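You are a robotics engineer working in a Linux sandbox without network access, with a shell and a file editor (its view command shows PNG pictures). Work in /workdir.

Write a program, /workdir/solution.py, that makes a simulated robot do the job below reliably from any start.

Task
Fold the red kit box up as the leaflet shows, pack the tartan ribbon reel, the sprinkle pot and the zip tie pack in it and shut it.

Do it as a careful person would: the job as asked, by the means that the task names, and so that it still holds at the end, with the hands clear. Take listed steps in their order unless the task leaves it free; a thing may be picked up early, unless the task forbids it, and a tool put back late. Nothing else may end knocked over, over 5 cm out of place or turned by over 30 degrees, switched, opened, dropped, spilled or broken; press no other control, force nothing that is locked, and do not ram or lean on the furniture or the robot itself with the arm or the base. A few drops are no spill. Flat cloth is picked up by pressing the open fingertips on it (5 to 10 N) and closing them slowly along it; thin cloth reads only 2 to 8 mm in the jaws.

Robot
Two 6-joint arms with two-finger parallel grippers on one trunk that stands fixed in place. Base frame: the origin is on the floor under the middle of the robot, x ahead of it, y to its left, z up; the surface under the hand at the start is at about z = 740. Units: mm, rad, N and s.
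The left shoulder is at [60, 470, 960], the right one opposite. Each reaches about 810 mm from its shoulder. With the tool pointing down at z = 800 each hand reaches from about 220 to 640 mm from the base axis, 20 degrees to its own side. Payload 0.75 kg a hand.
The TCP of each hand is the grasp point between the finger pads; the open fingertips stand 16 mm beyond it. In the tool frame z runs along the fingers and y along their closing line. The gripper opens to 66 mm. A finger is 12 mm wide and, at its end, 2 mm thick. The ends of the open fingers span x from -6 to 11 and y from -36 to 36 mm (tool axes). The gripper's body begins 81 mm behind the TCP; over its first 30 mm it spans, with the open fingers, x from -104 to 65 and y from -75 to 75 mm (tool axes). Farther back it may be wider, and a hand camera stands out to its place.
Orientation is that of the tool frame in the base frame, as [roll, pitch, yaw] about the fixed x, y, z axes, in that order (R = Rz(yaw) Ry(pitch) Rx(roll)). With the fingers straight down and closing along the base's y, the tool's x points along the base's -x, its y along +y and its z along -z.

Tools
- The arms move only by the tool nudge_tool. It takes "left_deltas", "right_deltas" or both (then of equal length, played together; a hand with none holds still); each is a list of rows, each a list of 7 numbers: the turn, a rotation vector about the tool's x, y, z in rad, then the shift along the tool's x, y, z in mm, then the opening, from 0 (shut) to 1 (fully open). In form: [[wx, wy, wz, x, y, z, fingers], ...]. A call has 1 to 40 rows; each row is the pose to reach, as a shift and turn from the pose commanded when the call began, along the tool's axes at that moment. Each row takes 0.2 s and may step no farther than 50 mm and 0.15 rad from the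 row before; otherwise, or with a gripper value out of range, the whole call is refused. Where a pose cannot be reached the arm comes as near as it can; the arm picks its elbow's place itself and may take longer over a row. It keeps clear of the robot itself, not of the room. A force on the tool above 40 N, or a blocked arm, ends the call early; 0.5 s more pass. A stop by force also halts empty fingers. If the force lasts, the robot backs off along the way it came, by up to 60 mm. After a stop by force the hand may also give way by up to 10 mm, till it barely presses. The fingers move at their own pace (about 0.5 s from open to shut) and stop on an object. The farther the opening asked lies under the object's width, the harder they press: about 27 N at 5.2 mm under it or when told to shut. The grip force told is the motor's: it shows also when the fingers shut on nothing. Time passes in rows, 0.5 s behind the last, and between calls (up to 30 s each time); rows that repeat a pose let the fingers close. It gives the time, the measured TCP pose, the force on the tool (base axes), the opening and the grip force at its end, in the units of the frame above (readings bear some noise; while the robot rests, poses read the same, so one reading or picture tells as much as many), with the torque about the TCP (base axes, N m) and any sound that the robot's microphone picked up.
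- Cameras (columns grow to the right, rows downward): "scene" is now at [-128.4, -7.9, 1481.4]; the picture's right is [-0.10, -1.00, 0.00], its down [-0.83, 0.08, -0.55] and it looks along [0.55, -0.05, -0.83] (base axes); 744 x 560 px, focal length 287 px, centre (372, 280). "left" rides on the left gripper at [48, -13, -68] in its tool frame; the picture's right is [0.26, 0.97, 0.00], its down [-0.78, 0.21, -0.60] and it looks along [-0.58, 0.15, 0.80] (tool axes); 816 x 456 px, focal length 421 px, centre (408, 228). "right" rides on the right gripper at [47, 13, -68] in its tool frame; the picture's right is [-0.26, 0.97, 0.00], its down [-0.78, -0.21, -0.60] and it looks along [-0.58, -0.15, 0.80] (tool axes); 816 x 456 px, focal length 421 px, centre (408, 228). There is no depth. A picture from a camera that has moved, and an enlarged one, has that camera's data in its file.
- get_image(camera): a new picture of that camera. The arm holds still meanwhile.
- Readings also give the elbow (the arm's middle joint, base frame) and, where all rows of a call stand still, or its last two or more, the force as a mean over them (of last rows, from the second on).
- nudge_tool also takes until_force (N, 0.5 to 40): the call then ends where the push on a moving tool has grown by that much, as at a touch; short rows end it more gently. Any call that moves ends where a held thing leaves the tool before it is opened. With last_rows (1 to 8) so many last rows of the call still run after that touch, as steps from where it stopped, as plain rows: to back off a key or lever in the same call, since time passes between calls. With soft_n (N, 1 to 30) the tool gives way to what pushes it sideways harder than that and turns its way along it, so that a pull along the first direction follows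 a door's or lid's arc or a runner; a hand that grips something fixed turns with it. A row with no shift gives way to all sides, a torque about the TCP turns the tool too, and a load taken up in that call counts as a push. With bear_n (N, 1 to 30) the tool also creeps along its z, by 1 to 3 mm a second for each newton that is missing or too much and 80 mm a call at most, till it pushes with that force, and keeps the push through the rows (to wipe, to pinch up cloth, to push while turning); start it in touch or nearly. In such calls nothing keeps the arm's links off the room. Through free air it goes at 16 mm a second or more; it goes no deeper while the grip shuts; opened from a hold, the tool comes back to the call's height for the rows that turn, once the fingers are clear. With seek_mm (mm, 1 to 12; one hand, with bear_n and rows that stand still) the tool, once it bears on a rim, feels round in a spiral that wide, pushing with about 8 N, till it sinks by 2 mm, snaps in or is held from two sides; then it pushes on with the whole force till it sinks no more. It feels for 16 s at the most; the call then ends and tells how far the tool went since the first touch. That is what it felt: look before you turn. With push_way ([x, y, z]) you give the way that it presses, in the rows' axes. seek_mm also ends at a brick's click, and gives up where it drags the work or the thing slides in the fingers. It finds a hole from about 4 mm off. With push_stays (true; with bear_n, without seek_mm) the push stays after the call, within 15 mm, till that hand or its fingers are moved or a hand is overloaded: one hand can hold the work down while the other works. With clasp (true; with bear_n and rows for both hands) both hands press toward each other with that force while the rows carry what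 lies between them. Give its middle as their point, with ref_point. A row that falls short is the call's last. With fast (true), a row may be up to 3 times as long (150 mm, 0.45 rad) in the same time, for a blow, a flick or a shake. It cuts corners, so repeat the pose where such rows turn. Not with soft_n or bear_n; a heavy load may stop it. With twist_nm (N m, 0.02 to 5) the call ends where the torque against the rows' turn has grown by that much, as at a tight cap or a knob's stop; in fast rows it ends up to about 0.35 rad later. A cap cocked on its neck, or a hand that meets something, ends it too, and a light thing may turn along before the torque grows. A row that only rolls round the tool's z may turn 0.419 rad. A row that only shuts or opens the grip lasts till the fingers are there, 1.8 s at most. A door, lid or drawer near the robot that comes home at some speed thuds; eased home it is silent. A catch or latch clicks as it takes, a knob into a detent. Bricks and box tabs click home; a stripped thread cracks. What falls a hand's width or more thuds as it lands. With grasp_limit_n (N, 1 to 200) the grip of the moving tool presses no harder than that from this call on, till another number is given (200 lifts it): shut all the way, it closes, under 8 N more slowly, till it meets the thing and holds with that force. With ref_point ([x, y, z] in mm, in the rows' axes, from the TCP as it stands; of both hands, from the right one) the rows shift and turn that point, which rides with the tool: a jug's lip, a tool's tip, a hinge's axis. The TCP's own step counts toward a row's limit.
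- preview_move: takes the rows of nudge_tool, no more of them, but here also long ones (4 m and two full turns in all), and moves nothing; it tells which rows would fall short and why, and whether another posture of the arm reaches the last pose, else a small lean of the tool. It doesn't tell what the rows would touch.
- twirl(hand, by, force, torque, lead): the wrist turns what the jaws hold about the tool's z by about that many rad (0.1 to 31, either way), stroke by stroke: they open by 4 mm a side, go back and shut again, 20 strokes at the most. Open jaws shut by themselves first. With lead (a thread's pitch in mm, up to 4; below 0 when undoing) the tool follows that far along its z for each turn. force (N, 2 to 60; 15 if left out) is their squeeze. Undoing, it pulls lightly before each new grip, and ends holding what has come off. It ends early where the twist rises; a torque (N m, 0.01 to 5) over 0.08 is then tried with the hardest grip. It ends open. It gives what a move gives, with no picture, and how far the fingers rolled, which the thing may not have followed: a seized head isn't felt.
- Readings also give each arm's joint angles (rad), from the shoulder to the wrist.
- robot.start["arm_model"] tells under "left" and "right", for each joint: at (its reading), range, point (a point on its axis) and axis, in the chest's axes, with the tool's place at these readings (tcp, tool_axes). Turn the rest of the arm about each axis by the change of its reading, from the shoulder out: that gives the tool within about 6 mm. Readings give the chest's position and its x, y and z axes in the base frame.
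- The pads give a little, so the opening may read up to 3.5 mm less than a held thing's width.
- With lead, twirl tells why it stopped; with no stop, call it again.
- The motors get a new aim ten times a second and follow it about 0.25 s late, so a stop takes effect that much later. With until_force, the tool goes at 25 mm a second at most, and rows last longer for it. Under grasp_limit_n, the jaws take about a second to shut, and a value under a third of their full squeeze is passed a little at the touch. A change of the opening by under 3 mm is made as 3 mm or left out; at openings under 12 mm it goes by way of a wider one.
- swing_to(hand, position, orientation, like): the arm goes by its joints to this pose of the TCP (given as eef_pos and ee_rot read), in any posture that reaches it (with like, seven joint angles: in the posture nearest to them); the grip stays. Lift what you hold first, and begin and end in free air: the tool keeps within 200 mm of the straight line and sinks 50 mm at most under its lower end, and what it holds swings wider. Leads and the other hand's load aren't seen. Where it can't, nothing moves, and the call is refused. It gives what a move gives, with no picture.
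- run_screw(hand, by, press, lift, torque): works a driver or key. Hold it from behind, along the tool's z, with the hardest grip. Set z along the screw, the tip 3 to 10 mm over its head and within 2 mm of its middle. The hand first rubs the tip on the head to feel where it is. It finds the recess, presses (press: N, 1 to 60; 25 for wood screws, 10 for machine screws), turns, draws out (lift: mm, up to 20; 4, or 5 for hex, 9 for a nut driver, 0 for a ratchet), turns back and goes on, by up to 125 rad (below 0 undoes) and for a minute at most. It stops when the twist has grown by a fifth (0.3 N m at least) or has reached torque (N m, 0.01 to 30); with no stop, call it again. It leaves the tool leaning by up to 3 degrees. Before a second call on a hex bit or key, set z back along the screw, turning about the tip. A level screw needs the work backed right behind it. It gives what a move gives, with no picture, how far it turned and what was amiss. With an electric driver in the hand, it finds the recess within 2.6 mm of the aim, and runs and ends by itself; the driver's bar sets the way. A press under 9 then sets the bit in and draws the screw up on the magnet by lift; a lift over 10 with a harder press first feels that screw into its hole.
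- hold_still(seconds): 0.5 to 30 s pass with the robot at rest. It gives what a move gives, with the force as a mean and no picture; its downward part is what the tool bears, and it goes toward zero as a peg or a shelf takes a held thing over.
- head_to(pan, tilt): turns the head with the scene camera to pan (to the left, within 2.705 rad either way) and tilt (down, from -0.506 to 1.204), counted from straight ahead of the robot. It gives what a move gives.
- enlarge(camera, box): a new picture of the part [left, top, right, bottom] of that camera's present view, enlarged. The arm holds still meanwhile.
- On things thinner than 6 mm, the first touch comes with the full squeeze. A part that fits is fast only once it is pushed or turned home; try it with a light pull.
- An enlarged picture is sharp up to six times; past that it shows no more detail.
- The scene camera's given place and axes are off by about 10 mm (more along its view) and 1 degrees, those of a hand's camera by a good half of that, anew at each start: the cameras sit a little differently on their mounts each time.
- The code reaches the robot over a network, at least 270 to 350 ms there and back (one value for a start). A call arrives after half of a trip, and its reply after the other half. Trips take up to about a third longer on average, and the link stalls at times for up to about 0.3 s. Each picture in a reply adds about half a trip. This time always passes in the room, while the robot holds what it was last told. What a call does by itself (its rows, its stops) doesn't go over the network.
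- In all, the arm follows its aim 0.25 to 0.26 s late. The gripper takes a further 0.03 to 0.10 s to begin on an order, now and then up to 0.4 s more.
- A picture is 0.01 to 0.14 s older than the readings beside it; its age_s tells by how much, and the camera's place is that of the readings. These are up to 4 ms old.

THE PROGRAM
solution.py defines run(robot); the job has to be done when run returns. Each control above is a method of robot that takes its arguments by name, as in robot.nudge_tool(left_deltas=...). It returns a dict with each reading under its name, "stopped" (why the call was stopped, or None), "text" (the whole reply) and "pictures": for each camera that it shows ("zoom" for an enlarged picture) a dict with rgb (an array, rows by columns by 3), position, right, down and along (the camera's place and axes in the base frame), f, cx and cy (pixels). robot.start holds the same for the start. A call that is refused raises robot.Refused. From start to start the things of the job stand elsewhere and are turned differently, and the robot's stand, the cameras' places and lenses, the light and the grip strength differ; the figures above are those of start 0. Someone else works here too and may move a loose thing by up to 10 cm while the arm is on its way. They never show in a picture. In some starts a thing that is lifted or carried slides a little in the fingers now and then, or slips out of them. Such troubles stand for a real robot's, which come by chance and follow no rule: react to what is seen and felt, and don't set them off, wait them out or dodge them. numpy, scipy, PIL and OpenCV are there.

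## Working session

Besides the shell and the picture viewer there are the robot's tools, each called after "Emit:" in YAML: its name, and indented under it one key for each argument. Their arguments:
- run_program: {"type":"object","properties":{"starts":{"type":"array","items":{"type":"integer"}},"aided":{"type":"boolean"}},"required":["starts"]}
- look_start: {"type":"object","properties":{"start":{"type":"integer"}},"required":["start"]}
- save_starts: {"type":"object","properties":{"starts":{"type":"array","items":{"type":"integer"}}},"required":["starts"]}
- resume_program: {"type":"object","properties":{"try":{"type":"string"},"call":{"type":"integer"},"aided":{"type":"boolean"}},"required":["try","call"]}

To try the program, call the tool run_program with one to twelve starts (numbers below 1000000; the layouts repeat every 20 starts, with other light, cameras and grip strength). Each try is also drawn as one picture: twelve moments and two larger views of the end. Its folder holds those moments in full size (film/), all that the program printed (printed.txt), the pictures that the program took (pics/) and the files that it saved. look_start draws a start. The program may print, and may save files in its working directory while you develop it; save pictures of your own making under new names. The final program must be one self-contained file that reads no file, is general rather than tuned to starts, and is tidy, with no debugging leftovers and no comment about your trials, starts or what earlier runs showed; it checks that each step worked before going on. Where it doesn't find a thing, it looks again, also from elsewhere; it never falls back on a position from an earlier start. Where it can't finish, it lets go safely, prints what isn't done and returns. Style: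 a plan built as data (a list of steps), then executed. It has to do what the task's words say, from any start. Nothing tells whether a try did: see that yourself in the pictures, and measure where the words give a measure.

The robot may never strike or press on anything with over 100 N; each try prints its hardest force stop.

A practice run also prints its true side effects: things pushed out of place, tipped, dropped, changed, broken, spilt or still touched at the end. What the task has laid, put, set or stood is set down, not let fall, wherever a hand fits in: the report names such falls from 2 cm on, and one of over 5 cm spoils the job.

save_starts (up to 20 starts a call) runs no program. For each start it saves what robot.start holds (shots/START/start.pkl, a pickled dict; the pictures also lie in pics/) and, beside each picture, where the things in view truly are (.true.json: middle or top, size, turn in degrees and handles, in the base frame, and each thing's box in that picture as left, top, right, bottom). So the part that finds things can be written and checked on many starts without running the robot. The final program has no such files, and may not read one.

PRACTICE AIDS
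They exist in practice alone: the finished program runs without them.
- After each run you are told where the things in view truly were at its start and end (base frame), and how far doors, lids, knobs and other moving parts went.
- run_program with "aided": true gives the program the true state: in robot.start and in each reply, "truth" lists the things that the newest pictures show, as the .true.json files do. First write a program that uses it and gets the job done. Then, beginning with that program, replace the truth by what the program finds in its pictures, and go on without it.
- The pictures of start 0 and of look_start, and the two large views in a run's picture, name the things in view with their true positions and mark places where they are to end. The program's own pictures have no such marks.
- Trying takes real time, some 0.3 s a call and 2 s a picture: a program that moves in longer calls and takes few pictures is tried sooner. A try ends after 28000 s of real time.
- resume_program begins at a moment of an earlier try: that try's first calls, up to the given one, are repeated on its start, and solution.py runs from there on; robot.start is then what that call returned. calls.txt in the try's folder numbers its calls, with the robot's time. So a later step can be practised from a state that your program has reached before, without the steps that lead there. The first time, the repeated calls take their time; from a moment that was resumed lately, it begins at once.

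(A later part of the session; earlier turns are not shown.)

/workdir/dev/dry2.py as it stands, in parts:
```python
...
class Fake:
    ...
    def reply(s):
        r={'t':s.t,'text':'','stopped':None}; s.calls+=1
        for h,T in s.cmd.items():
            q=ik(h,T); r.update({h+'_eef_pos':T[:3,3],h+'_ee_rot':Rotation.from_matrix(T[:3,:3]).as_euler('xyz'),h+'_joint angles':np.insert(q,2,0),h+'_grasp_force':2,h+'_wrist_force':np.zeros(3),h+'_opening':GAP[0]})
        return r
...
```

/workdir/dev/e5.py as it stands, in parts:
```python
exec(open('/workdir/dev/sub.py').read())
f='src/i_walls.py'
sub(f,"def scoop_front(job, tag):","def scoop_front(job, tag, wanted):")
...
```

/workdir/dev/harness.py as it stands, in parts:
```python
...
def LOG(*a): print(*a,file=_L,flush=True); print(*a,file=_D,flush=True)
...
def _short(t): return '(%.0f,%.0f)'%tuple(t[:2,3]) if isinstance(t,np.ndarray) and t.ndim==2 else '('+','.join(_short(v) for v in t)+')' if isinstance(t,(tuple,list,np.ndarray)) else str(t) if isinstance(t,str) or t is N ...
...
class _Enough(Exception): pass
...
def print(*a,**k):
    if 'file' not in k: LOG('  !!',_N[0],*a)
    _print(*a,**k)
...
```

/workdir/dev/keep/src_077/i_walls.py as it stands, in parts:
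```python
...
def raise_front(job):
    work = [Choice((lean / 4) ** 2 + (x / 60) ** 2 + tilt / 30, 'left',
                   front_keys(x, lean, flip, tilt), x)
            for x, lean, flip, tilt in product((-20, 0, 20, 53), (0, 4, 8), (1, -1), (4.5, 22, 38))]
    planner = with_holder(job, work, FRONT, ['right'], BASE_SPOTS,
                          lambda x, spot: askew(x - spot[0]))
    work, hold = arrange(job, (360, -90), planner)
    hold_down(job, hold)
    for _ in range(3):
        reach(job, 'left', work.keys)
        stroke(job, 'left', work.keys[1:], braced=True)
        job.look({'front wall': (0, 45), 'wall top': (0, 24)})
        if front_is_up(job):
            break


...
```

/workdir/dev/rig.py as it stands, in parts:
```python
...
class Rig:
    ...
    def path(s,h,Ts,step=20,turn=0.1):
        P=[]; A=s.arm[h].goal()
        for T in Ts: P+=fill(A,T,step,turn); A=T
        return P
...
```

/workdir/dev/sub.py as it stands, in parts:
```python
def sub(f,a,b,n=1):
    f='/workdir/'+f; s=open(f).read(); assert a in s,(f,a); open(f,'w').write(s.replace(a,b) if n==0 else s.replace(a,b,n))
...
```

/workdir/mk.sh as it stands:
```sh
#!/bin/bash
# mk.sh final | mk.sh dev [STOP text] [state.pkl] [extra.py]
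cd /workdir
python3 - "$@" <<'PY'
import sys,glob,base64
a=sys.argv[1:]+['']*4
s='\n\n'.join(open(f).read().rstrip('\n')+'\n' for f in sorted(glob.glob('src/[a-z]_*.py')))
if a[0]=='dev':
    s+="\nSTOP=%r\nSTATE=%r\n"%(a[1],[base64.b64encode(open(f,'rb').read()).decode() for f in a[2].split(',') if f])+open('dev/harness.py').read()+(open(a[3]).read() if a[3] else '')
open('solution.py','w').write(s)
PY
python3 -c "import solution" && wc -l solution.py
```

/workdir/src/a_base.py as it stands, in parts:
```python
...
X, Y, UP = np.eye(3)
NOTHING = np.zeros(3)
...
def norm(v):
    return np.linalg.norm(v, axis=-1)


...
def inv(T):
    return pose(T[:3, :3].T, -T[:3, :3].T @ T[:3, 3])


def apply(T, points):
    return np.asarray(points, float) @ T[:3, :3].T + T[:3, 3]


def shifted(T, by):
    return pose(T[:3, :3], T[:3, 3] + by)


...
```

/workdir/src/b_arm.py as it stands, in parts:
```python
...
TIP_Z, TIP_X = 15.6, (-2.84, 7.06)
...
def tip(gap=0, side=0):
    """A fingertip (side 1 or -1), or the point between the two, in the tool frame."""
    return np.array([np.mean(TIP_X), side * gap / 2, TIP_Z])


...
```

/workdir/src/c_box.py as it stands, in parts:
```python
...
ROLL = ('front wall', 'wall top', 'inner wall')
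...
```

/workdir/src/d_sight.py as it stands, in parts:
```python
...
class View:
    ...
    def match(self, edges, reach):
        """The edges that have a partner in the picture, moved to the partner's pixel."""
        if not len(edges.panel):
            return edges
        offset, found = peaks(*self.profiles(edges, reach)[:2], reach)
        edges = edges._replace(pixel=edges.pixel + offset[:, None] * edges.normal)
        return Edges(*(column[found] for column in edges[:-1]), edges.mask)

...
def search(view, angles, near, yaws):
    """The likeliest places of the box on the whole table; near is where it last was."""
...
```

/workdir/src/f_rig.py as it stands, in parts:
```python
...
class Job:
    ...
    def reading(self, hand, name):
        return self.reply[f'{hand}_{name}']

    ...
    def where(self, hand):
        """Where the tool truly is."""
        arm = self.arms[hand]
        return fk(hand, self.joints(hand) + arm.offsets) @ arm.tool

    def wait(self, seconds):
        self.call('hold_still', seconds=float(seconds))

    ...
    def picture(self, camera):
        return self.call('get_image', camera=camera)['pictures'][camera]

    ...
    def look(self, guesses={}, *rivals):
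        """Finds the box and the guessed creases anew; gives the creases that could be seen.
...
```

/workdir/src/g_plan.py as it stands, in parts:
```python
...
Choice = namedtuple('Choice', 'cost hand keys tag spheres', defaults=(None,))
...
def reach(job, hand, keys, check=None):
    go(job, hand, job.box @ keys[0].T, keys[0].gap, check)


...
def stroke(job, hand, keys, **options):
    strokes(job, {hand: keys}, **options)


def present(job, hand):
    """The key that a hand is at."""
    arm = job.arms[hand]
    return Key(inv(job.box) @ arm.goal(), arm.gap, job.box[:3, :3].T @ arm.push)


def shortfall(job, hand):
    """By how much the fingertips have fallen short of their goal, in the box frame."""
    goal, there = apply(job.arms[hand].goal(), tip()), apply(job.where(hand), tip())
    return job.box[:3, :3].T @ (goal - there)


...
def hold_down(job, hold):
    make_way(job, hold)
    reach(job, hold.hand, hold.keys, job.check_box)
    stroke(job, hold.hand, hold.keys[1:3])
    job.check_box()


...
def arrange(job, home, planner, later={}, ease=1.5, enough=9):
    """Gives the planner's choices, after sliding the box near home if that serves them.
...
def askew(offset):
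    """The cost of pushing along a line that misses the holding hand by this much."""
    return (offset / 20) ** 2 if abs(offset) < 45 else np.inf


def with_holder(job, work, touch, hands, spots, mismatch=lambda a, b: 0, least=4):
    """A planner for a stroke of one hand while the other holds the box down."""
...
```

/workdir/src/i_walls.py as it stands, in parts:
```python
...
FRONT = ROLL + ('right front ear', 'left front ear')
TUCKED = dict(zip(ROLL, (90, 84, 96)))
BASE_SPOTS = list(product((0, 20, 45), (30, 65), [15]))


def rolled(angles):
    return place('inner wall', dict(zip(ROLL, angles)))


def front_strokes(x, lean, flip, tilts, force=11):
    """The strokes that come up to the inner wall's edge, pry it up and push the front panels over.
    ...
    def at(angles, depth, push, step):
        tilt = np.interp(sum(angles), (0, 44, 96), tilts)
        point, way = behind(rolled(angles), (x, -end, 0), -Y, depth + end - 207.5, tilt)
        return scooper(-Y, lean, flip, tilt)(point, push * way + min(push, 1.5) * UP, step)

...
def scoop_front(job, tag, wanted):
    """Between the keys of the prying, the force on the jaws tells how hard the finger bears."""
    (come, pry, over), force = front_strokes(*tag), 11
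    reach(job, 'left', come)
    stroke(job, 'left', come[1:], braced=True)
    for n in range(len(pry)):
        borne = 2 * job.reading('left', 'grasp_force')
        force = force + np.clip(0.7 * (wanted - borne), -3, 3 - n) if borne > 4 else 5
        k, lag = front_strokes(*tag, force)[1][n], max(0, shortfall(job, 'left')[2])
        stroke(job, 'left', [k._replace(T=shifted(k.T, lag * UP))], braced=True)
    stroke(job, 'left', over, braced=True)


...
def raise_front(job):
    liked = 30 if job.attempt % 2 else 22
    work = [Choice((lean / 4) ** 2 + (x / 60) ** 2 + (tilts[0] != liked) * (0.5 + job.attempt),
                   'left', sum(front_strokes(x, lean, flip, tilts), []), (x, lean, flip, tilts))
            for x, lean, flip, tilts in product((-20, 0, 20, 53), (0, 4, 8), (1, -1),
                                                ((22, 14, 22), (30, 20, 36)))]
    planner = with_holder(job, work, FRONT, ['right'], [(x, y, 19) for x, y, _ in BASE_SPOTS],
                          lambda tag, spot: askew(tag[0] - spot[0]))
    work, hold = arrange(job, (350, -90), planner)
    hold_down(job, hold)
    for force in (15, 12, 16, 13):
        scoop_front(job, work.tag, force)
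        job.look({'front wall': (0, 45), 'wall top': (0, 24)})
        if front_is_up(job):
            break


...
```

```bash
cd /workdir && ls runs | tail -30 && cat dev/scoops.py && for s in 151 152; do echo == $s; sed -n '/RAISE THE FRONT/,/TUCK/p' runs/129_start$s/detail.txt | cut -c1-210 | head -50; done
```

```text
120_start144
120_start145
120_start146
120_start147
120_start148
120_start149
121_start140
122_start141
123_start140
124_start140
125_start141
126_start140
127_start141
128_start150
128_start151
128_start152
128_start153
128_start154
128_start155
128_start156
128_start157
128_start158
128_start160
129_start151
129_start152
129_start153
129_start155
129_start158
130_start159
130_start161
import sys,glob,re,numpy as np
rows=[]
for run in sys.argv[1:]:
  for d in sorted(glob.glob('/workdir/runs/%s_start*'%run)):
    try: L=open(d+'/detail.txt').read().split('\n')
    except: continue
    step=None; cur=None; pre=(0,0); plan=''; boxy=0
    for l in L:
        m=re.match(r'([A-Z][A-Z ]+) try',l)
        if m: step=m[1]; continue
        if step!='RAISE THE FRONT WALL': continue
        if l.startswith('  plan'): plan=re.search(r'\((.*?)\(',l)[1]+re.search(r'\(\S*?\((\d+)',l)[1]
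        if l.startswith('  look') and 'FAILED' not in l: boxy=l.split()[3]
        if re.match(r'\d+ nudg',l) and '| l' in l and '| r' in l:
            P={}
            for part in l.split('|')[1:]:
                g=re.search(r'at (\S+) (\S+) (\S+) short (\S+) (\S+) (\S+) push (\S+) (\S+) (\S+) F (\S+) (\S+) (\S+) gap (\S+) grip (\S+)',part); P[part.strip()[0]]=np.array(g.groups(),float)
            if P['l'][7]>3 and P['l'][8]<0: cur=[P]
            elif cur is not None: cur.append(P)
        elif cur and ('fw' in l or '!!' in l):
            m=re.search(r'fw.\S+?/(\S+) wt.\S+?/(\S+)',l); res=(float(m[1]),float(m[2])) if m else (-9,-9)
            rows.append((d.split('/')[-1].replace('_start','.'),boxy,plan,pre,res,cur)); pre=res if m else pre; cur=None
if __name__=='__main__':
  for name,boxy,plan,pre,res,c in rows:
    if sum(pre)>2.5: continue
    print(name,boxy,plan,'F',*['%2.0f'%np.linalg.norm(p['l'][9:12]) for p in c[:3]],'g',*['%.0f'%(2*p['l'][13]) for p in c[:6]],'H%.0f'%max(np.linalg.norm(p['r'][9:12]) for p in c),'>%.0f,%.0f'%res)
  print('with a set:',[('%.0f'%sum(r[3]),'%.0f'%sum(r[4])) for r in rows if sum(r[3])>2.5])
== 151
RAISE THE FRONT WALL try 0 call 192 t 530
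  plan 192 l 0.2 (20,0,-1,(22,14,22)) r 0.6 (20,65) cpu 0.3
193 nudg t533 | r5 at -3 56 27 short -1 -3 2 push 0 0 0 F 1 1 -7 gap 60 grip 0.0
194 nudg t540 | r31 at 16 63 54 short -1 0 0 push 0 0 0 F -7 -8 -4 gap 60 grip 0.2
  look 195 357 -139 179.9 err 0.5 1.8 0.7 
196 nudg t542 | r2 at 17 62 23 short -1 1 -0 push 0 0 0 F -2 -3 4 gap 60 grip 0.0
197 nudg t544 | r8 at 17 63 4 short -2 -0 0 push 0 0 -19 F -1 -3 24 gap 60 grip 0.1
  look 198 357 -139 179.9 err 0.5 1.8 0.7 
199 nudg t552 | l29 at 22 -189 50 short -2 1 1 push 0 0 0 F 3 -4 4 gap 62 grip 0.1 | r0 at 17 63 4 short -2 -0 0 push 0 0 -19 F -1 -4 23 gap 60 grip 0.1
200 nudg t555 | l13 at 22 -177 12 short -2 -2 -2 push -0 10 -3 F 9 -20 11 gap 63 grip 3.5 | r13 at 18 63 4 short -2 -0 0 push 0 -6 -19 F 1 8 25 gap 59 grip 0.1
201 nudg t557 | l2 at 21 -176 16 short -1 -3 -0 push 0 13 6 F 3 -17 -7 gap 64 grip 7.1 | r2 at 18 64 4 short -2 -1 0 push -0 -8 -19 F 1 10 24 gap 59 grip 0.1
202 nudg t558 | l3 at 22 -158 42 short -2 -20 -19 push -0 14 5 F 0 -1 -4 gap 62 grip 0.1 | r3 at 17 64 4 short -2 -1 0 push 0 -8 -19 F 2 11 23 gap 59 grip 0.1
203 nudg t560 | l3 at 22 -164 43 short -2 -11 -12 push 0 5 3 F 2 -2 -5 gap 62 grip 0.1 | r3 at 17 64 4 short -2 -1 0 push -0 -3 -19 F -1 2 29 gap 59 grip 0.1
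204 nudg t562 | l5 at 20 -161 54 short -0 -8 -11 push 0 5 3 F 1 -3 -5 gap 62 grip 0.1 | r5 at 18 63 4 short -2 -0 0 push -0 -3 -19 F 0 2 26 gap 59 grip 0.1
205 nudg t564 | l7 at 22 -152 66 short -2 -7 -5 push -0 5 2 F 6 -10 0 gap 62 grip 0.1 | r7 at 18 63 4 short -2 -0 0 push 0 -3 -19 F 0 2 26 gap 59 grip 0.1
206 nudg t571 | l29 at 20 -191 62 short -0 0 -1 push 0 0 0 F -7 9 -4 gap 62 grip 0.1 | r29 at 18 63 4 short -2 -0 0 push 0 0 -19 F -1 -2 26 gap 59 grip 0.1
  look 207 358 -140 179.4 err 0.7 2.0 0.6 fw=-1/-0 wt=2/0
208 nudg t573 | l2 at 20 -189 51 short -0 2 1 push 0 0 0 F 6 -8 3 gap 62 grip 0.0 | r0 at 18 63 4 short -2 -0 0 push 0 0 -19 F -0 -3 26 gap 59 grip 0.0
209 nudg t577 | l13 at 23 -177 12 short -3 -2 -1 push -0 10 -3 F 8 -18 9 gap 63 grip 3.1 | r13 at 18 63 4 short -2 -0 0 push 0 -6 -19 F 0 6 26 gap 60 grip 0.0
210 nudg t578 | l2 at 22 -175 17 short -2 -3 -1 push -0 13 6 F 3 -19 -6 gap 64 grip 7.9 | r2 at 18 63 4 short -2 -1 1 push 0 -8 -19 F 4 12 26 gap 59 grip 0.0
211 nudg t580 | l3 at 19 -173 29 short 1 -4 -6 push 0 11 5 F 3 -15 -5 gap 63 grip 6.1 | r3 at 18 64 4 short -2 -2 1 push -0 -7 -19 F -0 6 25 gap 59 grip 0.1
212 nudg t581 | l3 at 19 -168 41 short 1 -6 -9 push -0 11 4 F 3 -15 -3 gap 63 grip 5.3 | r3 at 18 64 4 short -2 -2 1 push 0 -7 -19 F -1 5 24 gap 59 grip 0.1
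213 nudg t583 | l5 at 19 -160 56 short 1 -9 -12 push 0 11 4 F 3 -11 -3 gap 63 grip 3.6 | r5 at 18 64 4 short -2 -2 1 push 0 -7 -19 F -0 5 27 gap 59 grip 0.0
214 nudg t585 | l7 at 24 -145 72 short -4 -14 -11 push 0 10 3 F 7 -10 1 gap 62 grip 0.0 | r7 at 18 63 4 short -2 -1 0 push -0 -6 -19 F 2 5 27 gap 60 grip 0.2
215 nudg t592 | l29 at 20 -191 62 short -0 -0 -1 push 0 0 0 F -7 9 -4 gap 62 grip 0.1 | r29 at 18 63 4 short -2 -1 0 push 0 0 -19 F -0 0 25 gap 60 grip 0.1
  look 216 359 -142 178.7 err 0.6 2.0 0.6 fw=-0/-0 wt=2/2
217 nudg t594 | l2 at 19 -188 50 short 1 0 1 push 0 0 0 F 7 -7 2 gap 62 grip 0.1 | r0 at 18 62 4 short -2 -1 0 push 0 0 -19 F 1 0 25 gap 60 grip 0.1
218 nudg t598 | l13 at 21 -177 12 short -1 -2 -2 push -0 10 -3 F 9 -20 10 gap 63 grip 3.9 | r13 at 18 62 4 short -2 -1 1 push 0 -6 -19 F -1 3 24 gap 60 grip 0.0
219 nudg t599 | l2 at 18 -174 23 short 2 -4 -7 push -0 13 6 F 3 -13 -5 gap 63 grip 4.6 | r2 at 18 62 4 short -2 -1 1 push 0 -8 -19 F 1 8 31 gap 60 grip 0.2
220 nudg t601 | l3 at 20 -158 42 short -0 -20 -18 push -0 15 6 F 0 -4 -8 gap 62 grip 0.9 | r3 at 18 61 4 short -2 -1 0 push -0 -9 -19 F 2 12 25 gap 59 grip 0.2
221 nudg t602 | l3 at 22 -165 42 short -2 -9 -10 push -0 5 3 F 2 -3 -6 gap 62 grip 0.3 | r3 at 18 61 4 short -2 -1 0 push 0 -3 -19 F 0 4 23 gap 59 grip 0.1
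222 nudg t604 | l5 at 20 -164 50 short -0 -6 -7 push 0 5 3 F 1 -2 -7 gap 62 grip 0.7 | r5 at 18 61 4 short -2 -1 0 push -0 -3 -19 F 0 3 24 gap 59 grip 0.0
223 nudg t607 | l7 at 21 -155 64 short -1 -4 -4 push 0 5 2 F 7 -13 0 gap 62 grip 1.5 | r7 at 18 61 4 short -2 -1 0 push -0 -3 -19 F 0 3 23 gap 59 grip 0.0
224 nudg t614 | l29 at 19 -192 62 short 1 1 -0 push 0 0 0 F -6 9 -3 gap 62 grip 0.1 | r29 at 18 61 4 short -2 -1 0 push 0 0 -19 F 2 0 25 gap 59 grip 0.0
  look 225 360 -143 178.3 err 0.9 1.6 0.7 fw=35/35 wt=5/5
  look 226 360 -143 178.3 err 0.8 1.7 0.7 fw=35/35 wt=5/5
TUCK THE INNER WALL IN try 0 call 226 t 614
== 152
RAISE THE FRONT WALL try 0 call 209 t 554
  slide 209 357 -224 170.8 -> 335 -210 180.0 ['l(55,-180)', 'r(-55,230)']
210 nudg t559 | l5 at 52 -127 32 short -2 -1 -0 push 0 0 0 F -7 9 -7 gap 60 grip 0.1
211 nudg t563 | r14 at -6 157 205 short -0 -0 -0 push 0 0 0 F -8 -6 1 gap 58 grip 0.2
212 nudg t571 | l36 at 54 -177 23 short 1 1 1 push 0 0 0 F -3 2 4 gap 0 grip 24.8
213 nudg t574 | r9 at -58 234 53 short -1 -1 1 push 0 0 0 F -2 -1 4 gap 0 grip 25.1
  look 214 357 -224 170.7 err -6.2 -1.1 0.3 
215 nudg t576 | r2 at -58 234 23 short -1 -2 -0 push 0 0 0 F -2 -1 4 gap 0 grip 24.7
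216 nudg t578 | l6 at 55 -176 4 short 1 0 1 push 0 0 -11 F 1 -2 18 gap 0 grip 24.5 | r6 at -56 235 1 short -3 -2 3 push 0 0 -11 F -1 -2 17 gap 0 grip 24.8
217 nudg t580 | l6 at 102 -181 4 short 6 6 0 push 0 0 -11 F -11 8 2 gap 0 grip 24.3 | r6 at -68 215 1 short -4 -5 2 push 0 0 -11 F 9 7 17 gap 0 grip 25.1
  look 218 346 -211 176.8 err -6.2 -1.4 0.4 
219 nudg t582 | l2 at 91 -176 4 short 7 7 1 push 0 0 -11 F -9 7 3 gap 0 grip 23.9 | r2 at -58 229 1 short -3 -5 3 push 0 0 -11 F 6 5 14 gap 0 grip 24.3
  look 220 341 -209 178.7 err -6.4 -1.4 0.4 
221 nudg t585 | l6 at 80 -179 29 short -0 2 0 push 0 0 0 F -1 4 -6 gap 0 grip 24.4 | r6 at -56 232 30 short 0 0 -1 push 0 0 0 F 2 -1 -8 gap 0 grip 24.9
  plan 221 l 3.4 (53,0,1,(22,14,22)) r 1.6 (20,30) cpu 2.7
222 nudg t590 | r19 at 18 26 86 short 0 -0 -1 push 0 0 0 F -5 -3 -3 gap 60 grip 0.0
  look 223 341 -209 178.8 err -6.0 -1.1 0.3 
224 nudg t592 | r3 at 20 25 23 short -2 1 0 push 0 0 0 F -1 -2 5 gap 60 grip 0.1
225 nudg t595 | r8 at 20 26 3 short -2 -0 1 push 0 0 -19 F -6 -4 25 gap 60 grip 0.0
  look 226 341 -209 178.8 err -6.0 -1.1 0.4 
227 nudg t600 | l18 at 52 -191 51 short 1 1 0 push 0 0 0 F -1 3 3 gap 62 grip 0.1 | r0 at 20 26 3 short -2 -0 1 push 0 0 -19 F -6 -5 22 gap 60 grip 0.3
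228 nudg t603 | l13 at 55 -181 12 short -2 -0 -2 push 0 10 -3 F 6 -20 8 gap 63 grip 4.9 | r13 at 20 26 3 short -2 -0 1 push 0 -6 -19 F 2 7 21 gap 60 grip 0.0
229 nudg t604 | l2 at 54 -180 14 short -1 -0 -1 push -0 13 6 F 11 -32 2 gap 65 grip 9.3 | r2 at 20 26 3 short -2 -1 1 push 0 -8 -19 F -0 9 27 gap 60 grip 0.0
230 nudg t606 | l3 at 54 -179 23 short -1 -0 -2 push -0 11 5 F 5 -20 -5 gap 64 grip 7.7 | r3 at 20 26 3 short -2 -1 1 push 0 -7 -19 F -2 8 27 gap 60 grip 0.0
231 nudg t608 | l4 at 56 -161 47 short -3 -16 -17 push -0 11 4 F 0 -3 -5 gap 62 grip 0.0 | r4 at 20 26 3 short -2 -1 1 push -0 -7 -19 F -2 7 27 gap 60 grip 0.0
232 nudg t610 | l5 at 55 -164 49 short -2 -7 -7 push -0 5 3 F 6 -13 2 gap 62 grip 0.1 | r5 at 20 26 3 short -2 -1 1 push 0 -3 -19 F -1 3 24 gap 60 grip 0.0
233 nudg t612 | l8 at 55 -154 66 short -2 -6 -6 push -0 5 2 F 5 -12 1 gap 62 grip 0.1 | r8 at 20 26 3 short -2 -1 1 push 0 -3 -19 F -2 2 22 gap 60 grip 0.1
234 nudg t619 | l30 at 52 -193 63 short 1 -1 -2 push 0 0 0 F -6 11 -4 gap 62 grip 0.2 | r30 at 20 26 3 short -2 -1 1 push 0 0 -19 F -0 -1 21 gap 60 grip 0.1
  look 235 340 -209 178.5 err -6.4 -0.5 0.4 fw=-1/0 wt=2/-0
236 nudg t621 | l2 at 52 -192 51 short 1 1 1 push 0 0 0 F 4 -9 2 gap 62 grip 0.1 | r0 at 20 26 3 short -2 -1 1 push 0 0 -19 F -0 -2 21 gap 60 grip 0.0
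237 nudg t624 | l13 at 56 -181 12 short -3 -1 -1 push 0 10 -3 F 9 -23 8 gap 63 grip 4.5 | r13 at 20 26 3 short -2 -1 1 push 0 -6 -19 F 1 6 22 gap 60 grip 0.0
238 nudg t626 | l2 at 56 -180 14 short -3 -1 -1 push -0 13 5 F 12 -31 3 gap 65 grip 9.4 | r2 at 20 26 3 short -2 -1 2 push 0 -8 -19 F -0 9 27 gap 60 grip 0.1
239 nudg t627 | l3 at 55 -179 22 short -2 -0 -1 push -0 10 4 F 6 -19 -6 gap 64 grip 7.0 | r3 at 20 27 3 short -2 -1 1 push 0 -6 -19 F -2 8 26 gap 60 grip 0.0
240 nudg t629 | l4 at 55 -164 45 short -2 -13 -15 push -0 8 4 F 1 -2 -6 gap 62 grip 0.0 | r4 at 20 26 3 short -2 -1 1 push -0 -5 -19 F -5 4 27 gap 60 grip 0.0
241 nudg t631 | l5 at 54 -165 49 short -1 -7 -7 push -0 5 3 F 6 -12 2 gap 62 grip 0.0 | r5 at 20 26 3 short -2 -1 1 push 0 -3 -19 F -2 2 25 gap 60 grip 0.1
242 nudg t633 | l8 at 54 -154 66 short -1 -6 -7 push -0 5 2 F 7 -14 1 gap 62 grip 0.0 | r8 at 20 26 3 short -2 -1 1 push 0 -3 -19 F -3 3 23 gap 60 grip 0.0
243 nudg t640 | l30 at 52 -193 63 short 1 -0 -2 push 0 0 0 F -7 11 -3 gap 62 grip 0.1 | r30 at 20 27 3 short -2 -1 1 push 0 0 -19 F -3 -2 21 gap 60 grip 0.1
  look 244 340 -209 178.3 err -6.2 -0.8 0.3 fw=-1/0 wt=1/-0
245 nudg t642 | l2 at 52 -192 51 short 1 1 1 push 0 0 0 F 5 -9 3 gap 62 grip 0.1 | r0 at 20 26 3 short -2 -1 1 push 0 0 -19 F -2 -2 22 gap 60 grip 0.0
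246 nudg t646 | l13 at 56 -181 12 short -3 -1 -1 push 0 10 -3 F 8 -23 9 gap 64 grip 4.7 | r13 at 20 26 3 short -2 -1 2 push -0 -6 -19 F 2 8 20 gap 60 grip 0.1
247 nudg t647 | l2 at 54 -179 14 short -1 -1 -1 push -0 13 6 F 12 -31 2 gap 65 grip 8.9 | r2 at 20 26 3 short -2 -1 1 push 0 -8 -19 F 4 13 27 gap 60 grip 0.0
248 nudg t649 | l3 at 54 -178 24 short -1 -1 -3 push 0 12 5 F 4 -22 -4 gap 65 grip 8.4 | r3 at 20 26 3 short -2 -2 1 push 0 -7 -19 F -1 10 26 gap 60 grip 0.0
249 nudg t650 | l4 at 56 -159 49 short -3 -17 -19 push 0 12 4 F 1 -2 -6 gap 62 grip 0.0 | r4 at 20 26 3 short -2 -1 1 push -0 -7 -19 F -2 8 24 gap 60 grip 0.0
250 nudg t652 | l5 at 55 -164 49 short -2 -7 -7 push 0 5 3 F 6 -12 1 gap 62 grip 0.1 | r5 at 20 26 3 short -2 -1 1 push 0 -3 -19 F -0 4 27 gap 60 grip 0.2
251 nudg t655 | l8 at 55 -154 66 short -2 -7 -7 push -0 5 2 F 7 -14 1 gap 62 grip 0.1 | r8 at 20 26 3 short -2 -1 1 push 0 -3 -19 F 0 5 24 gap 60 grip 0.0
252 nudg t662 | l30 at 52 -193 63 short 1 -0 -1 push 0 0 0 F -7 11 -4 gap 62 grip 0.0 | r30 at 20 26 3 short -2 -1 1 push 0 0 -19 F -3 -0 26 gap 60 grip 0.0
  look 253 341 -210 178.2 err -6.3 -0.5 0.5 fw=-1/-0 wt=2/0
254 nudg t664 | l2 at 52 -192 50 short 1 1 1 push 0 0 0 F 5 -9 3 gap 62 grip 0.0 | r0 at 20 26 3 short -2 -1 1 push 0 0 -19 F -2 -2 25 gap 60 grip 0.1
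255 nudg t667 | l13 at 54 -181 12 short -1 -1 -1 push -0 10 -3 F 8 -21 6 gap 63 grip 4.8 | r13 at 20 26 3 short -2 -1 1 push 0 -6 -19 F 2 9 22 gap 60 grip 0.1
256 nudg t668 | l2 at 54 -179 15 short -1 -1 -2 push 0 13 5 F 11 -33 3 gap 65 grip 9.4 | r2 at 20 26 3 short -2 -1 1 push -0 -8 -19 F 1 10 26 gap 60 grip 0.1
```

```bash
cd /workdir && cat dev/sub.py && grep -n "^CARD" src/*.py && python3 - <<'E'
import sys; sys.path.insert(0,'dev')
from sub import *
f='src/i_walls.py'
sub(f,"(x, -end, 0), -Y, depth + end - 207.5, tilt)","(x, -end, 0), -Y, depth, tilt)")
sub(f,'''    (come, pry, over), force = front_strokes(*tag), 11
    reach(job, 'left', come)
    stroke(job, 'left', come[1:], braced=True)
    for n in range(len(pry)):
        borne = 2 * job.reading('left', 'grasp_force')
        force = force + np.clip(0.7 * (wanted - borne), -3, 3 - n) if borne > 4 else 5
        k, lag = front_strokes(*tag, force)[1][n], max(0, shortfall(job, 'left')[2])
        stroke(job, 'left', [k._replace(T=shifted(k.T, lag * UP))], braced=True)
''','''    (come, pry, over), force = front_strokes(*tag, wanted + 1), wanted
    reach(job, 'left', come)
    stroke(job, 'left', come[1:], braced=True)
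    for n in range(len(pry)):
        k, lag = front_strokes(*tag, force)[1][n], max(0, shortfall(job, 'left')[2])
        stroke(job, 'left', [k._replace(T=shifted(k.T, lag * UP))], braced=True)
        borne = 2 * job.reading('left', 'grasp_force')
        force = force + np.clip(0.7 * (wanted - borne), -3, 2) if borne > 2.5 else 5
''')
sub(f,"['right'], [(x, y, 19) for x, y, _ in BASE_SPOTS],","['right'], BASE_SPOTS,")
sub(f,"for force in (15, 12, 16, 13):","for force in SCOOP_FORCES:")
sub(f,"BASE_SPOTS = list(product((0, 20, 45), (30, 65), [15]))\n","BASE_SPOTS = list(product((0, 20, 45), (30, 65), [15]))\nSCOOP_FORCES = (8, 10, 6, 12)\n")
E
cat > dev/x_onetry.py <<'E'

TRIES=1
E
cat > dev/sc.py <<'E'
import sys,glob,re,numpy as np
for d in sorted(sum((glob.glob('/workdir/runs/%s_*'%r) for r in sys.argv[1:]),[])):
    L=open(d+'/detail.txt').read().split('\n'); print(d.split('/')[-1]); cur=None; step=None
    for l in L:
        m=re.match(r'([A-Z][A-Z ]+) try',l)
        if m: step=m[1]; continue
        if step!='RAISE THE FRONT WALL': continue
        if l.startswith('  plan') or '!!' in l: print(l[:100])
        if re.match(r'\d+ nudg',l) and '| l' in l and '| r' in l:
            P={}
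            for part in l.split('|')[1:]:
                g=re.search(r'at (\S+) (\S+) (\S+) short (\S+) (\S+) (\S+) push (\S+) (\S+) (\S+) F (\S+) (\S+) (\S+) gap (\S+) grip (\S+)',part); P[part.strip()[0]]=np.array(g.groups(),float)
            if P['l'][7]>3 and P['l'][8]<0: cur=[P]
            elif cur is not None: cur.append(P)
        elif cur and 'fw' in l:
            print('   ',*['%.0f@%.0f(%.0f)'%(2*p['l'][13],p['l'][2],p['l'][7]) for p in cur[:-1]],'W%.0f H%.0f'%tuple(max(np.linalg.norm(p[h][9:12]) for p in cur) for h in 'lr'),' '.join(l.split()[2:5]),l[l.index('fw'):]); cur=None
E
ST=runs/107_start139/state_196.pkl,runs/129_start152/state_209.pkl,runs/129_start151/state_192.pkl,runs/129_start153/state_209.pkl,runs/129_start155/state_215.pkl,runs/129_start158/state_200.pkl; echo $ST > dev/front_states; ls $(echo $ST | tr , ' '); ./mk.sh dev "tuck" $ST dev/x_onetry.py
```

```text
def sub(f,a,b,n=1):
    f='/workdir/'+f; s=open(f).read(); assert a in s,(f,a); open(f,'w').write(s.replace(a,b) if n==0 else s.replace(a,b,n))
def cut(f,a,b,new):
    f='/workdir/'+f; s=open(f).read(); i=s.index(a); j=s.index(b,i) if b else len(s); open(f,'w').write(s[:i]+new+s[j:])
src/c_box.py:5:CARD = 3.0
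runs/107_start139/state_196.pkl
runs/129_start151/state_192.pkl
runs/129_start152/state_209.pkl
runs/129_start153/state_209.pkl
runs/129_start155/state_215.pkl
runs/129_start158/state_200.pkl
2529 solution.py
```

Emit:
resume_program:
  try: "107_start139"
  call: 196
  aided: true

```text
start 139: the program ran to its end; ended at 625 s after 60 calls; force stops 0; side effects: none; picture: runs/131_start139/film.png
truly, at the start (base frame, mm): red kit box middle [439.0, -287.0, 741.0], turned 179.0 degrees; tartan ribbon reel middle [375.0, 73.0, 756.0], turned -87.0 degrees; red kit box inside top [439.0, -289.0, 743.0], turned 179.0 degrees; sprinkle pot middle [460.0, 77.0, 757.0], turned -87.0 degrees; zip tie pack middle [544.0, 81.0, 754.0], turned -87.0 degrees; trims tray middle [465.0, 77.0, 746.0], turned -87.0 degrees; red kit box inner wall middle [444.0, -103.0, 741.0], turned to 0.0 degrees (shut 90.0, open 0.0); red kit box right side middle [317.0, -284.0, 741.0], turned to 0.0 degrees (shut 90.0, open 0.0); red kit box right front ear middle [320.0, -156.0, 741.0], turned to -0.0 degrees (shut 90.0, open 0.0); red kit box front wall middle [442.0, -160.0, 741.0], turned to -0.0 degrees (shut 90.0, open 0.0); red kit box wall top middle [443.0, -131.0, 741.0], turned to -0.0 degrees (shut 90.0, open 0.0); towel middle [530.0, 283.0, 761.0], its own corners [[664.0, 297.0, 742.0], [591.0, 345.0, 741.0], [395.0, 219.0, 763.0], [521.0, 298.0, 783.0]], 21% lying open; red kit box right back ear middle [314.0, -411.0, 741.0], turned to 0.0 degrees (shut 90.0, open 0.0); red kit box back wall middle [436.0, -414.0, 741.0], turned to -0.0 degrees (shut 90.0, open 0.0); red kit box left side middle [561.0, -290.0, 741.0], turned to 0.0 degrees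 (shut 90.0, open 0.0); red kit box left front ear middle [564.0, -163.0, 741.0], turned to -0.0 degrees (shut 90.0, open 0.0)
truly, at the end (base frame, mm): red kit box middle [353.0, -234.0, 742.0], turned -179.0 degrees; tartan ribbon reel middle [375.0, 73.0, 756.0], turned -87.0 degrees; red kit box inside top [353.0, -236.0, 743.0], turned -179.0 degrees; sprinkle pot middle [460.0, 77.0, 757.0], turned -87.0 degrees; zip tie pack middle [544.0, 81.0, 754.0], turned -87.0 degrees; red kit box lid flap middle [356.0, -601.0, 742.0], turned to 0.0 degrees (shut 90.0, open 0.0); red kit box lid middle [355.0, -483.0, 741.0], turned to -0.0 degrees (shut 90.0, open 0.0); red kit box right lid wing middle [243.0, -488.0, 742.0], turned to 0.0 degrees (shut 90.0, open 0.0); red kit box left lid wing middle [467.0, -486.0, 742.0], turned to 0.0 degrees (shut 90.0, open 0.0); red kit box right back ear middle [285.0, -335.0, 768.0], turned to 85.5 degrees (shut 90.0, open 0.0); red kit box back wall middle [354.0, -361.0, 741.0], turned to -0.0 degrees (shut 90.0, open 0.0); red kit box left back ear middle [421.0, -332.0, 766.0], turned to 88.7 degrees (shut 90.0, open 0.0); towel middle [530.0, 283.0, 761.0], its own corners [[664.0, 297.0, 742.0], [591.0, 345.0, 741.0], [395.0, 219.0, 763.0], [521.0, 298.0, 783.0]], 21% lying open; red kit box right side middle [255.0, -235.0, 767.0], turned to 88.7 degrees (shut 90.0, open 0.0); red kit box left side middle [448.0, -233.0, 767.0], turned to 91.7 degrees (shut 90.0, open 0.0); red t-shirt middle [574.0, -853.0, 772.0], its own corners (two of the hem, then the upper outer ends) [[570.0, -774.0, 741.0], [578.0, -846.0, 741.0], [476.0, -902.0, 741.0], [651.0, -798.0, 741.0]], the middle of its top edge [551.0, -937.0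, 745.0], 21% lying open
truly, parts that move: red kit box inner wall turns from 90 (shut) to 0 (open) degrees: 0 at the start, -0.1 to 8 on the way, -0 at the end; red kit box right side turns from 90 (shut) to 0 (open) degrees: 0 at the start, 0 to 153.9 on the way, 88.7 at the end; red kit box right front ear turns from 90 (shut) to 0 (open) degrees: -0 at the start, -51.4 to 121.9 on the way, 85.7 at the end; red kit box front wall turns from 90 (shut) to 0 (open) degrees: -0 at the start, -0 to 3.9 on the way, 0.1 at the end; red kit box wall top turns from 90 (shut) to 0 (open) degrees: -0 at the start, -0.3 to 8 on the way, -0.1 at the end; red kit box right back ear turns from 90 (shut) to 0 (open) degrees: 0 at the start, -51.9 to 118 on the way, 85.5 at the end; red kit box back wall turns from 90 (shut) to 0 (open) degrees: -0 at the start, -0.1 to -0 on the way, -0 at the end; red kit box left side turns from 90 (shut) to 0 (open) degrees: 0 at the start, 0 to 162.5 on the way, 91.7 at the end
NOT DONE raise the front wall
```

Emit:
resume_program:
  try: "129_start152"
  call: 209
  aided: true

```text
start 152: the program ran to its end; ended at 621 s after 28 calls; force stops 0; side effects: none; picture: runs/132_start152/film.png
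truly, at the start (base frame, mm): red kit box middle [331.0, -275.0, 741.0], turned 170.0 degrees; tartan ribbon reel middle [374.0, 95.0, 756.0], turned -92.0 degrees; red kit box inside top [330.0, -276.0, 743.0], turned 170.0 degrees; sprinkle pot middle [458.0, 92.0, 757.0], turned -92.0 degrees; zip tie pack middle [543.0, 89.0, 754.0], turned -92.0 degrees; red kit box front wall middle [352.0, -149.0, 741.0], turned to -0.0 degrees (shut 90.0, open 0.0); red kit box wall top middle [357.0, -121.0, 741.0], turned to -0.0 degrees (shut 90.0, open 0.0); red kit box right front ear middle [232.0, -129.0, 741.0], turned to -0.0 degrees (shut 90.0, open 0.0); red kit box inner wall middle [362.0, -93.0, 741.0], turned to 0.0 degrees (shut 90.0, open 0.0); red kit box right side middle [210.0, -254.0, 741.0], turned to -0.0 degrees (shut 90.0, open 0.0); red kit box left front ear middle [472.0, -169.0, 741.0], turned to -0.0 degrees (shut 90.0, open 0.0); red kit box left side middle [451.0, -295.0, 741.0], turned to 0.0 degrees (shut 90.0, open 0.0); trims tray middle [463.0, 92.0, 746.0], turned -92.0 degrees; red kit box back wall middle [310.0, -400.0, 741.0], turned to -0.0 degrees (shut 90.0, open 0.0); red kit box left back ear middle [430.0, -420.0, 741.0], turned to 0.0 degrees (shut 90.0, open 0.0); towel middle [480.0, 283.0, 761.0], its own corners [[614.0, 297.0, 742.0], [541.0, 345.0, 741.0], [345.0, 219.0, 763.0], [471.0, 298.0, 783.0]], 21% lying open
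truly, at the end (base frame, mm): red kit box middle [351.0, -218.0, 742.0], turned 177.0 degrees; tartan ribbon reel middle [374.0, 95.0, 756.0], turned -92.0 degrees; red kit box inside top [351.0, -220.0, 743.0], turned 177.0 degrees; sprinkle pot middle [458.0, 92.0, 757.0], turned -92.0 degrees; zip tie pack middle [543.0, 89.0, 754.0], turned -92.0 degrees; red kit box lid flap middle [332.0, -584.0, 742.0], turned to 0.0 degrees (shut 90.0, open 0.0); red kit box lid middle [338.0, -467.0, 741.0], turned to 0.0 degrees (shut 90.0, open 0.0); red kit box left lid wing middle [450.0, -476.0, 742.0], turned to 0.1 degrees (shut 90.0, open 0.0); red kit box right lid wing middle [226.0, -465.0, 742.0], turned to 0.1 degrees (shut 90.0, open 0.0); red kit box back wall middle [345.0, -345.0, 741.0], turned to -0.0 degrees (shut 90.0, open 0.0); towel middle [480.0, 283.0, 761.0], its own corners [[614.0, 297.0, 742.0], [541.0, 345.0, 741.0], [345.0, 219.0, 763.0], [471.0, 298.0, 783.0]], 21% lying open; red kit box left back ear middle [413.0, -319.0, 766.0], turned to 92.1 degrees (shut 90.0, open 0.0); red kit box right back ear middle [278.0, -313.0, 768.0], turned to 89.9 degrees (shut 90.0, open 0.0); red t-shirt middle [524.0, -853.0, 772.0], its own corners (two of the hem, then the upper outer ends) [[520.0, -774.0, 741.0], [528.0, -846.0, 741.0], [426.0, -902.0, 741.0], [601.0, -798.0, 741.0]], the middle of its top edge [501.0, -937.0, 745.0], 21% lying open; red kit box left side middle [447.0, -223.0, 767.0], turned to 91.8 degrees (shut 90.0, open 0.0); red kit box right side middle [254.0, -213.0, 767.0], turned to 88.6 degrees (shut 90.0, open 0.0)
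truly, parts that move: red kit box front wall turns from 90 (shut) to 0 (open) degrees: -0 at the start, -0 to -0 on the way, 0 at the end; red kit box wall top turns from 90 (shut) to 0 (open) degrees: -0 at the start, -0.1 to 0.1 on the way, -0 at the end; red kit box right front ear turns from 90 (shut) to 0 (open) degrees: -0 at the start, -47.7 to 144.6 on the way, 86 at the end; red kit box inner wall turns from 90 (shut) to 0 (open) degrees: 0 at the start, 0 to 0.1 on the way, 0 at the end; red kit box right side turns from 90 (shut) to 0 (open) degrees: -0 at the start, -0 to 152.9 on the way, 88.6 at the end; red kit box left front ear turns from 90 (shut) to 0 (open) degrees: -0 at the start, -78.7 to 138.5 on the way, 84.2 at the end; red kit box left side turns from 90 (shut) to 0 (open) degrees: 0 at the start, 0 to 162.4 on the way, 91.8 at the end; red kit box back wall turns from 90 (shut) to 0 (open) degrees: -0 at the start, -0 to -0 on the way, -0 at the end
Trying to raise the front wall: the hands find no postures for it.
NOT DONE raise the front wall
```

Emit:
resume_program:
  try: "129_start151"
  call: 192
  aided: true

```text
start 151: the program ran to its end; ended at 616 s after 35 calls; force stops 0; side effects: kit box is still touched; picture: runs/133_start151/film.png
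truly, at the start (base frame, mm): red kit box middle [304.0, -124.0, 741.0], turned 161.0 degrees; tartan ribbon reel middle [292.0, 197.0, 756.0], turned -96.0 degrees; red kit box inside top [304.0, -126.0, 743.0], turned 161.0 degrees; sprinkle pot middle [376.0, 188.0, 757.0], turned -96.0 degrees; zip tie pack middle [461.0, 179.0, 754.0], turned -96.0 degrees; trims tray middle [381.0, 188.0, 746.0], turned -96.0 degrees; red kit box inner wall middle [366.0, 50.0, 741.0], turned to 0.0 degrees (shut 90.0, open 0.0); red kit box wall top middle [356.0, 23.0, 741.0], turned to -0.0 degrees (shut 90.0, open 0.0); towel middle [430.0, 383.0, 761.0], its own corners [[564.0, 397.0, 742.0], [491.0, 445.0, 741.0], [295.0, 319.0, 763.0], [421.0, 398.0, 783.0]], 21% lying open; red kit box front wall middle [347.0, -4.0, 741.0], turned to -0.0 degrees (shut 90.0, open 0.0); red kit box left side middle [420.0, -165.0, 741.0], turned to 0.0 degrees (shut 90.0, open 0.0); red kit box back wall middle [262.0, -244.0, 741.0], turned to -0.0 degrees (shut 90.0, open 0.0); red kit box right front ear middle [232.0, 37.0, 741.0], turned to -0.0 degrees (shut 90.0, open 0.0); red kit box right side middle [189.0, -83.0, 741.0], turned to 0.0 degrees (shut 90.0, open 0.0); red kit box left back ear middle [377.0, -284.0, 741.0], turned to 0.0 degrees (shut 90.0, open 0.0); red kit box left front ear middle [462.0, -44.0, 741.0], turned to -0.0 degrees (shut 90.0, open 0.0)
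truly, at the end (base frame, mm): red kit box middle [358.0, -142.0, 741.0], turned 178.0 degrees; tartan ribbon reel middle [292.0, 197.0, 756.0], turned -96.0 degrees; red kit box inside top [358.0, -144.0, 743.0], turned 178.0 degrees; sprinkle pot middle [376.0, 188.0, 757.0], turned -96.0 degrees; zip tie pack middle [461.0, 179.0, 754.0], turned -96.0 degrees; red kit box inner wall middle [362.0, 25.0, 792.0], turned to 1.4 degrees (shut 90.0, open 0.0); red kit box right back ear middle [286.0, -238.0, 768.0], turned to 89.9 degrees (shut 90.0, open 0.0); red kit box back wall middle [354.0, -269.0, 741.0], turned to 0.0 degrees (shut 90.0, open 0.0); red kit box wall top middle [362.0, 4.0, 773.0], turned to 6.9 degrees (shut 90.0, open 0.0); red kit box left back ear middle [422.0, -241.0, 766.0], turned to 91.9 degrees (shut 90.0, open 0.0); red kit box right side middle [260.0, -139.0, 767.0], turned to 87.6 degrees (shut 90.0, open 0.0); red kit box front wall middle [361.0, -19.0, 756.0], turned to 34.7 degrees (shut 90.0, open 0.0); red kit box right front ear middle [292.0, -39.0, 768.0], turned to 85.5 degrees (shut 90.0, open 0.0); red kit box left side middle [453.0, -144.0, 767.0], turned to 91.5 degrees (shut 90.0, open 0.0); red kit box left front ear middle [427.0, -44.0, 766.0], turned to 87.9 degrees (shut 90.0, open 0.0); trims tray middle [381.0, 188.0, 746.0], turned -96.0 degrees
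truly, parts that move: red kit box inner wall turns from 90 (shut) to 0 (open) degrees: 0 at the start, -1.5 to 14.5 on the way, 1.4 at the end; red kit box wall top turns from 90 (shut) to 0 (open) degrees: -0 at the start, -0.1 to 18.8 on the way, 6.9 at the end; red kit box front wall turns from 90 (shut) to 0 (open) degrees: -0 at the start, -0 to 34.7 on the way, 34.7 at the end; red kit box left side turns from 90 (shut) to 0 (open) degrees: 0 at the start, 0 to 162.5 on the way, 91.5 at the end; red kit box back wall turns from 90 (shut) to 0 (open) degrees: -0 at the start, -0.2 to -0 on the way, 0 at the end; red kit box right front ear turns from 90 (shut) to 0 (open) degrees: -0 at the start, -45.2 to 147.9 on the way, 85.5 at the end; red kit box right side turns from 90 (shut) to 0 (open) degrees: 0 at the start, 0 to 152.3 on the way, 87.6 at the end; red kit box left back ear turns from 90 (shut) to 0 (open) degrees: 0 at the start, -78.8 to 137.5 on the way, 91.9 at the end
```

```bash
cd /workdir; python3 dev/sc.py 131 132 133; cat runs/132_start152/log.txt
```

```text
131_start139
  plan 208 l 1.7 (53,0,1,(30,20,36)) r 1.3 (20,30) cpu 1.8
    6@16(8) 9@19(7) 9@31(7) 0@46(6) 0@58(5) 0@76(5) W17 H27 352 -234 181.1 fw=-1/0 wt=1/-0
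    7@16(10) 13@19(9) 12@29(7) 0@48(6) 0@58(5) 0@75(5) W24 H29 352 -234 181.0 fw=-1/-0 wt=2/0
    7@16(6) 8@20(5) 7@28(4) 0@41(4) 0@58(5) 0@75(5) W20 H29 352 -234 180.9 fw=-1/-0 wt=2/0
    7@16(12) 15@22(11) 13@32(9) 0@54(9) 0@58(5) 0@75(5) W28 H31 352 -235 180.7 fw=-1/0 wt=2/-0
  !! 250 NOT DONE raise the front wall
132_start152
  !! 228 Trying to raise the front wall: the hands find no postures for it.
  !! 235 NOT DONE raise the front wall
133_start151
  plan 193 l 0.2 (20,0,-1,(22,14,22)) r 0.6 (20,65) cpu 0.3
    6@12(8) 9@15(8) 9@26(7) 0@42(7) 0@52(5) 0@66(5) W21 H26 357 -139 179.8 fw=-1/-0 wt=2/0
    7@12(10) 13@17(10) 9@26(8) 8@37(9) 9@54(10) 0@72(11) W21 H25 358 -140 179.1 fw=-1/-0 wt=4/4
    3@12(6) 6@19(6) 4@29(6) 4@40(7) 4@53(9) 3@70(10) W19 H24 358 -140 179.1 fw=35/35 wt?4/7
RAISE THE FRONT WALL try 0 call 210 t 555
  slide 210 357 -224 170.8 -> 335 -222 180.0 ['l(55,-180)', 'r(-55,230)']
  look 215 357 -224 170.8 err -6.1 -1.1 0.3 
  look 219 350 -221 175.9 err -6.2 -1.3 0.4 
  slide 220 350 -221 175.9 -> 335 -222 180.0 ['l(55,-180)', 'r(-55,230)']
  look 223 349 -219 175.9 err -6.0 -1.0 0.3 
  look 227 345 -219 177.3 err -6.1 -1.1 0.4 
  !! 228 Trying to raise the front wall: the hands find no postures for it.
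  look 235 345 -219 177.3 err -6.0 -0.7 0.3 fw=-1/0 wt=2/-0
  !! 235 NOT DONE raise the front wall
END 237 t 621 cpu 6
```

```bash
cd /workdir && sed -n 1,60p src/c_box.py && cat > dev/x_pry.py <<'E'

TRIES=1
def _note(job,what):
    job.picture('scene'); A=_TR['A']; a=[A[n] for n in ROLL]; tag=_TAG[0]
    end=210.5 if 35<abs(tag[0])<71 else 207.5
    e=apply(rolled(a),(tag[0],-end,0)); T=inv(job.box)@job.where('left'); g=job.reading('left','opening')
    p=apply(T,(tip()[0],tag[2]*g/2,TIP_Z))
    LOG('   X %-6s t%.1f borne %.1f ang %.1f %.1f %.1f edge %.1f %.1f tip %.1f %.1f %.1f dz %.1f F %s'%(what,job.reply['t'],2*job.reading('left','grasp_force'),*a,*e[1:],*p,p[2]-e[2],np.round(job.box[:3,:3].T@job.reading('left','wrist_force'))))
    return 2*job.reading('left','grasp_force')
_TAG=[None]
def _leave(job,tag):
    come,pry,over=front_strokes(*tag)
    k=present(job,'left')
    stroke(job,'left',[k._replace(T=shifted(k.T,-14*Y),push=NOTHING),come[0]],braced=True)
    job.look({'front wall': (0, 45), 'wall top': (0, 24)})
def _trial(job,tag,force,mode):
    LOG(' TRIAL',_short(tag),force,mode); _TAG[0]=tag
    come,pry,over=front_strokes(*tag,force)
    reach(job,'left',come); stroke(job,'left',come[1:2],braced=True); _note(job,'down')
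    stroke(job,'left',come[2:],braced=True); _note(job,'come')
    if mode=='hold':
        stroke(job,'left',pry[:1],braced=True); _note(job,'k0')
        stroke(job,'left',pry[1:2],braced=True); _note(job,'k1')
        for i in range(5):
            job.wait(2)
            if _note(job,'wait')<2: break
    if mode=='quick':
        stroke(job,'left',[k._replace(step=8) for k in pry[:3]],braced=True); _note(job,'k2')
    _leave(job,tag)
def raise_front(job):
    liked = 22
    work = [Choice((lean / 4) ** 2 + (x / 60) ** 2 + (tilts[0] != liked) * (0.5 + job.attempt),
                   'left', sum(front_strokes(x, lean, flip, tilts), []), (x, lean, flip, tilts))
            for x, lean, flip, tilts in product((-20, 0, 20, 53), (0, 4, 8), (1, -1),
                                                ((22, 14, 22), (30, 20, 36)))]
    planner = with_holder(job, work, FRONT, ['right'], BASE_SPOTS,
                          lambda tag, spot: askew(tag[0] - spot[0]))
    work, hold = arrange(job, (350, -90), planner)
    hold_down(job, hold)
    for force,mode in ((9,'hold'),(14,'hold'),(10,'quick')):
        _trial(job,work.tag,force,mode)
    raise _Enough()
E
./mk.sh dev "tuck" $(cat dev/front_states) dev/x_pry.py
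```

```text
# ---------------------------------------------------------------------------- the box
# The box frame has its origin under the middle of the base, y toward the lid and x toward
# the right side. Panels are given as they lie in the flat blank; 0 degrees is flat.

CARD = 3.0
Panel = namedtuple('Panel', 'parent hinge way outline')


def box_panels():
    def across(parent, y, way, half):
        return Panel(parent, (0, y, CARD / 2), way * Y, half + [(-a, b) for a, b in half[::-1]])

    panels = {
        'base': across(None, 0, 0, [(96.4, -101.7), (96.4, 101.7)]),
        'front wall': across('base', -101.7, -1, [(97.5, -152.6), (97.5, -101.7)]),
        'wall top': across('front wall', -152.6, -1, [(93, -159.5), (93, -152.6)]),
        'inner wall': across('wall top', -159.5, -1, [
            (35, -207.5), (37, -210.5), (69, -210.5), (71, -207.5), (90.3, -207.5), (93, -159.5)]),
        'back wall': across('base', 101.7, 1, [(96, 101.7), (96, 152.7)]),
        'lid': across('back wall', 152.7, 1, [(92, 152.7), (92, 346)]),
        'flap': across('lid', 346, 1, [(86.5, 346), (75.5, 389)])}
    for side, s in (('right', 1), ('left', -1)):
        for name, parent, hinge, way, outline in (
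                ('side', 'base', (96.4, 0), s * X,
                 [(96.4, -98.3), (146.6, -98.3), (146.6, 98.3), (96.4, 98.3)]),
                ('front ear', f'{side} side', (121, -98.3), -Y,
                 [(99.4, -157.3), (134.5, -157.3), (144.3, -138), (144.3, -98.3), (99.4, -98.3)]),
                ('back ear', f'{side} side', (121, 98.3), Y,
                 [(99.4, 98.3), (144.5, 98.3), (144.5, 137), (135, 156.3), (99.4, 156.3)]),
                ('wing', 'lid', (92, 250), s * X,
                 [(92, 158.5), (100, 160), (109, 166), (117.5, 176), (126, 189.5), (134.5, 206),
                  (134.5, 322.5), (92, 338.5)])):
            panels[f'{side} {name}'] = Panel(parent, (s * hinge[0], hinge[1], CARD / 2), way,
                                             [(s * x, y) for x, y in outline][::s])
    return panels


PANELS = box_panels()
NAMES = list(PANELS)
HINGES = NAMES[1:]
FLAT = dict.fromkeys(HINGES, 0.0)
CORNERS = {name: np.c_[p.outline, np.zeros(len(p.outline))] for name, p in PANELS.items()}
ROLL = ('front wall', 'wall top', 'inner wall')
BACK = ('back wall', 'lid', 'flap')
WINGS = ('right wing', 'left wing')


def carries(hinge, name):
    """Whether a panel moves with a hinge."""
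    return name == hinge or name is not None and carries(hinge, PANELS[name].parent)


def family(hinge):
    return [name for name in NAMES if carries(hinge, name)]


CARRIED = np.array([[carries(hinge, name) for hinge in HINGES] for name in NAMES])


def place(name, angles):
2569 solution.py
```

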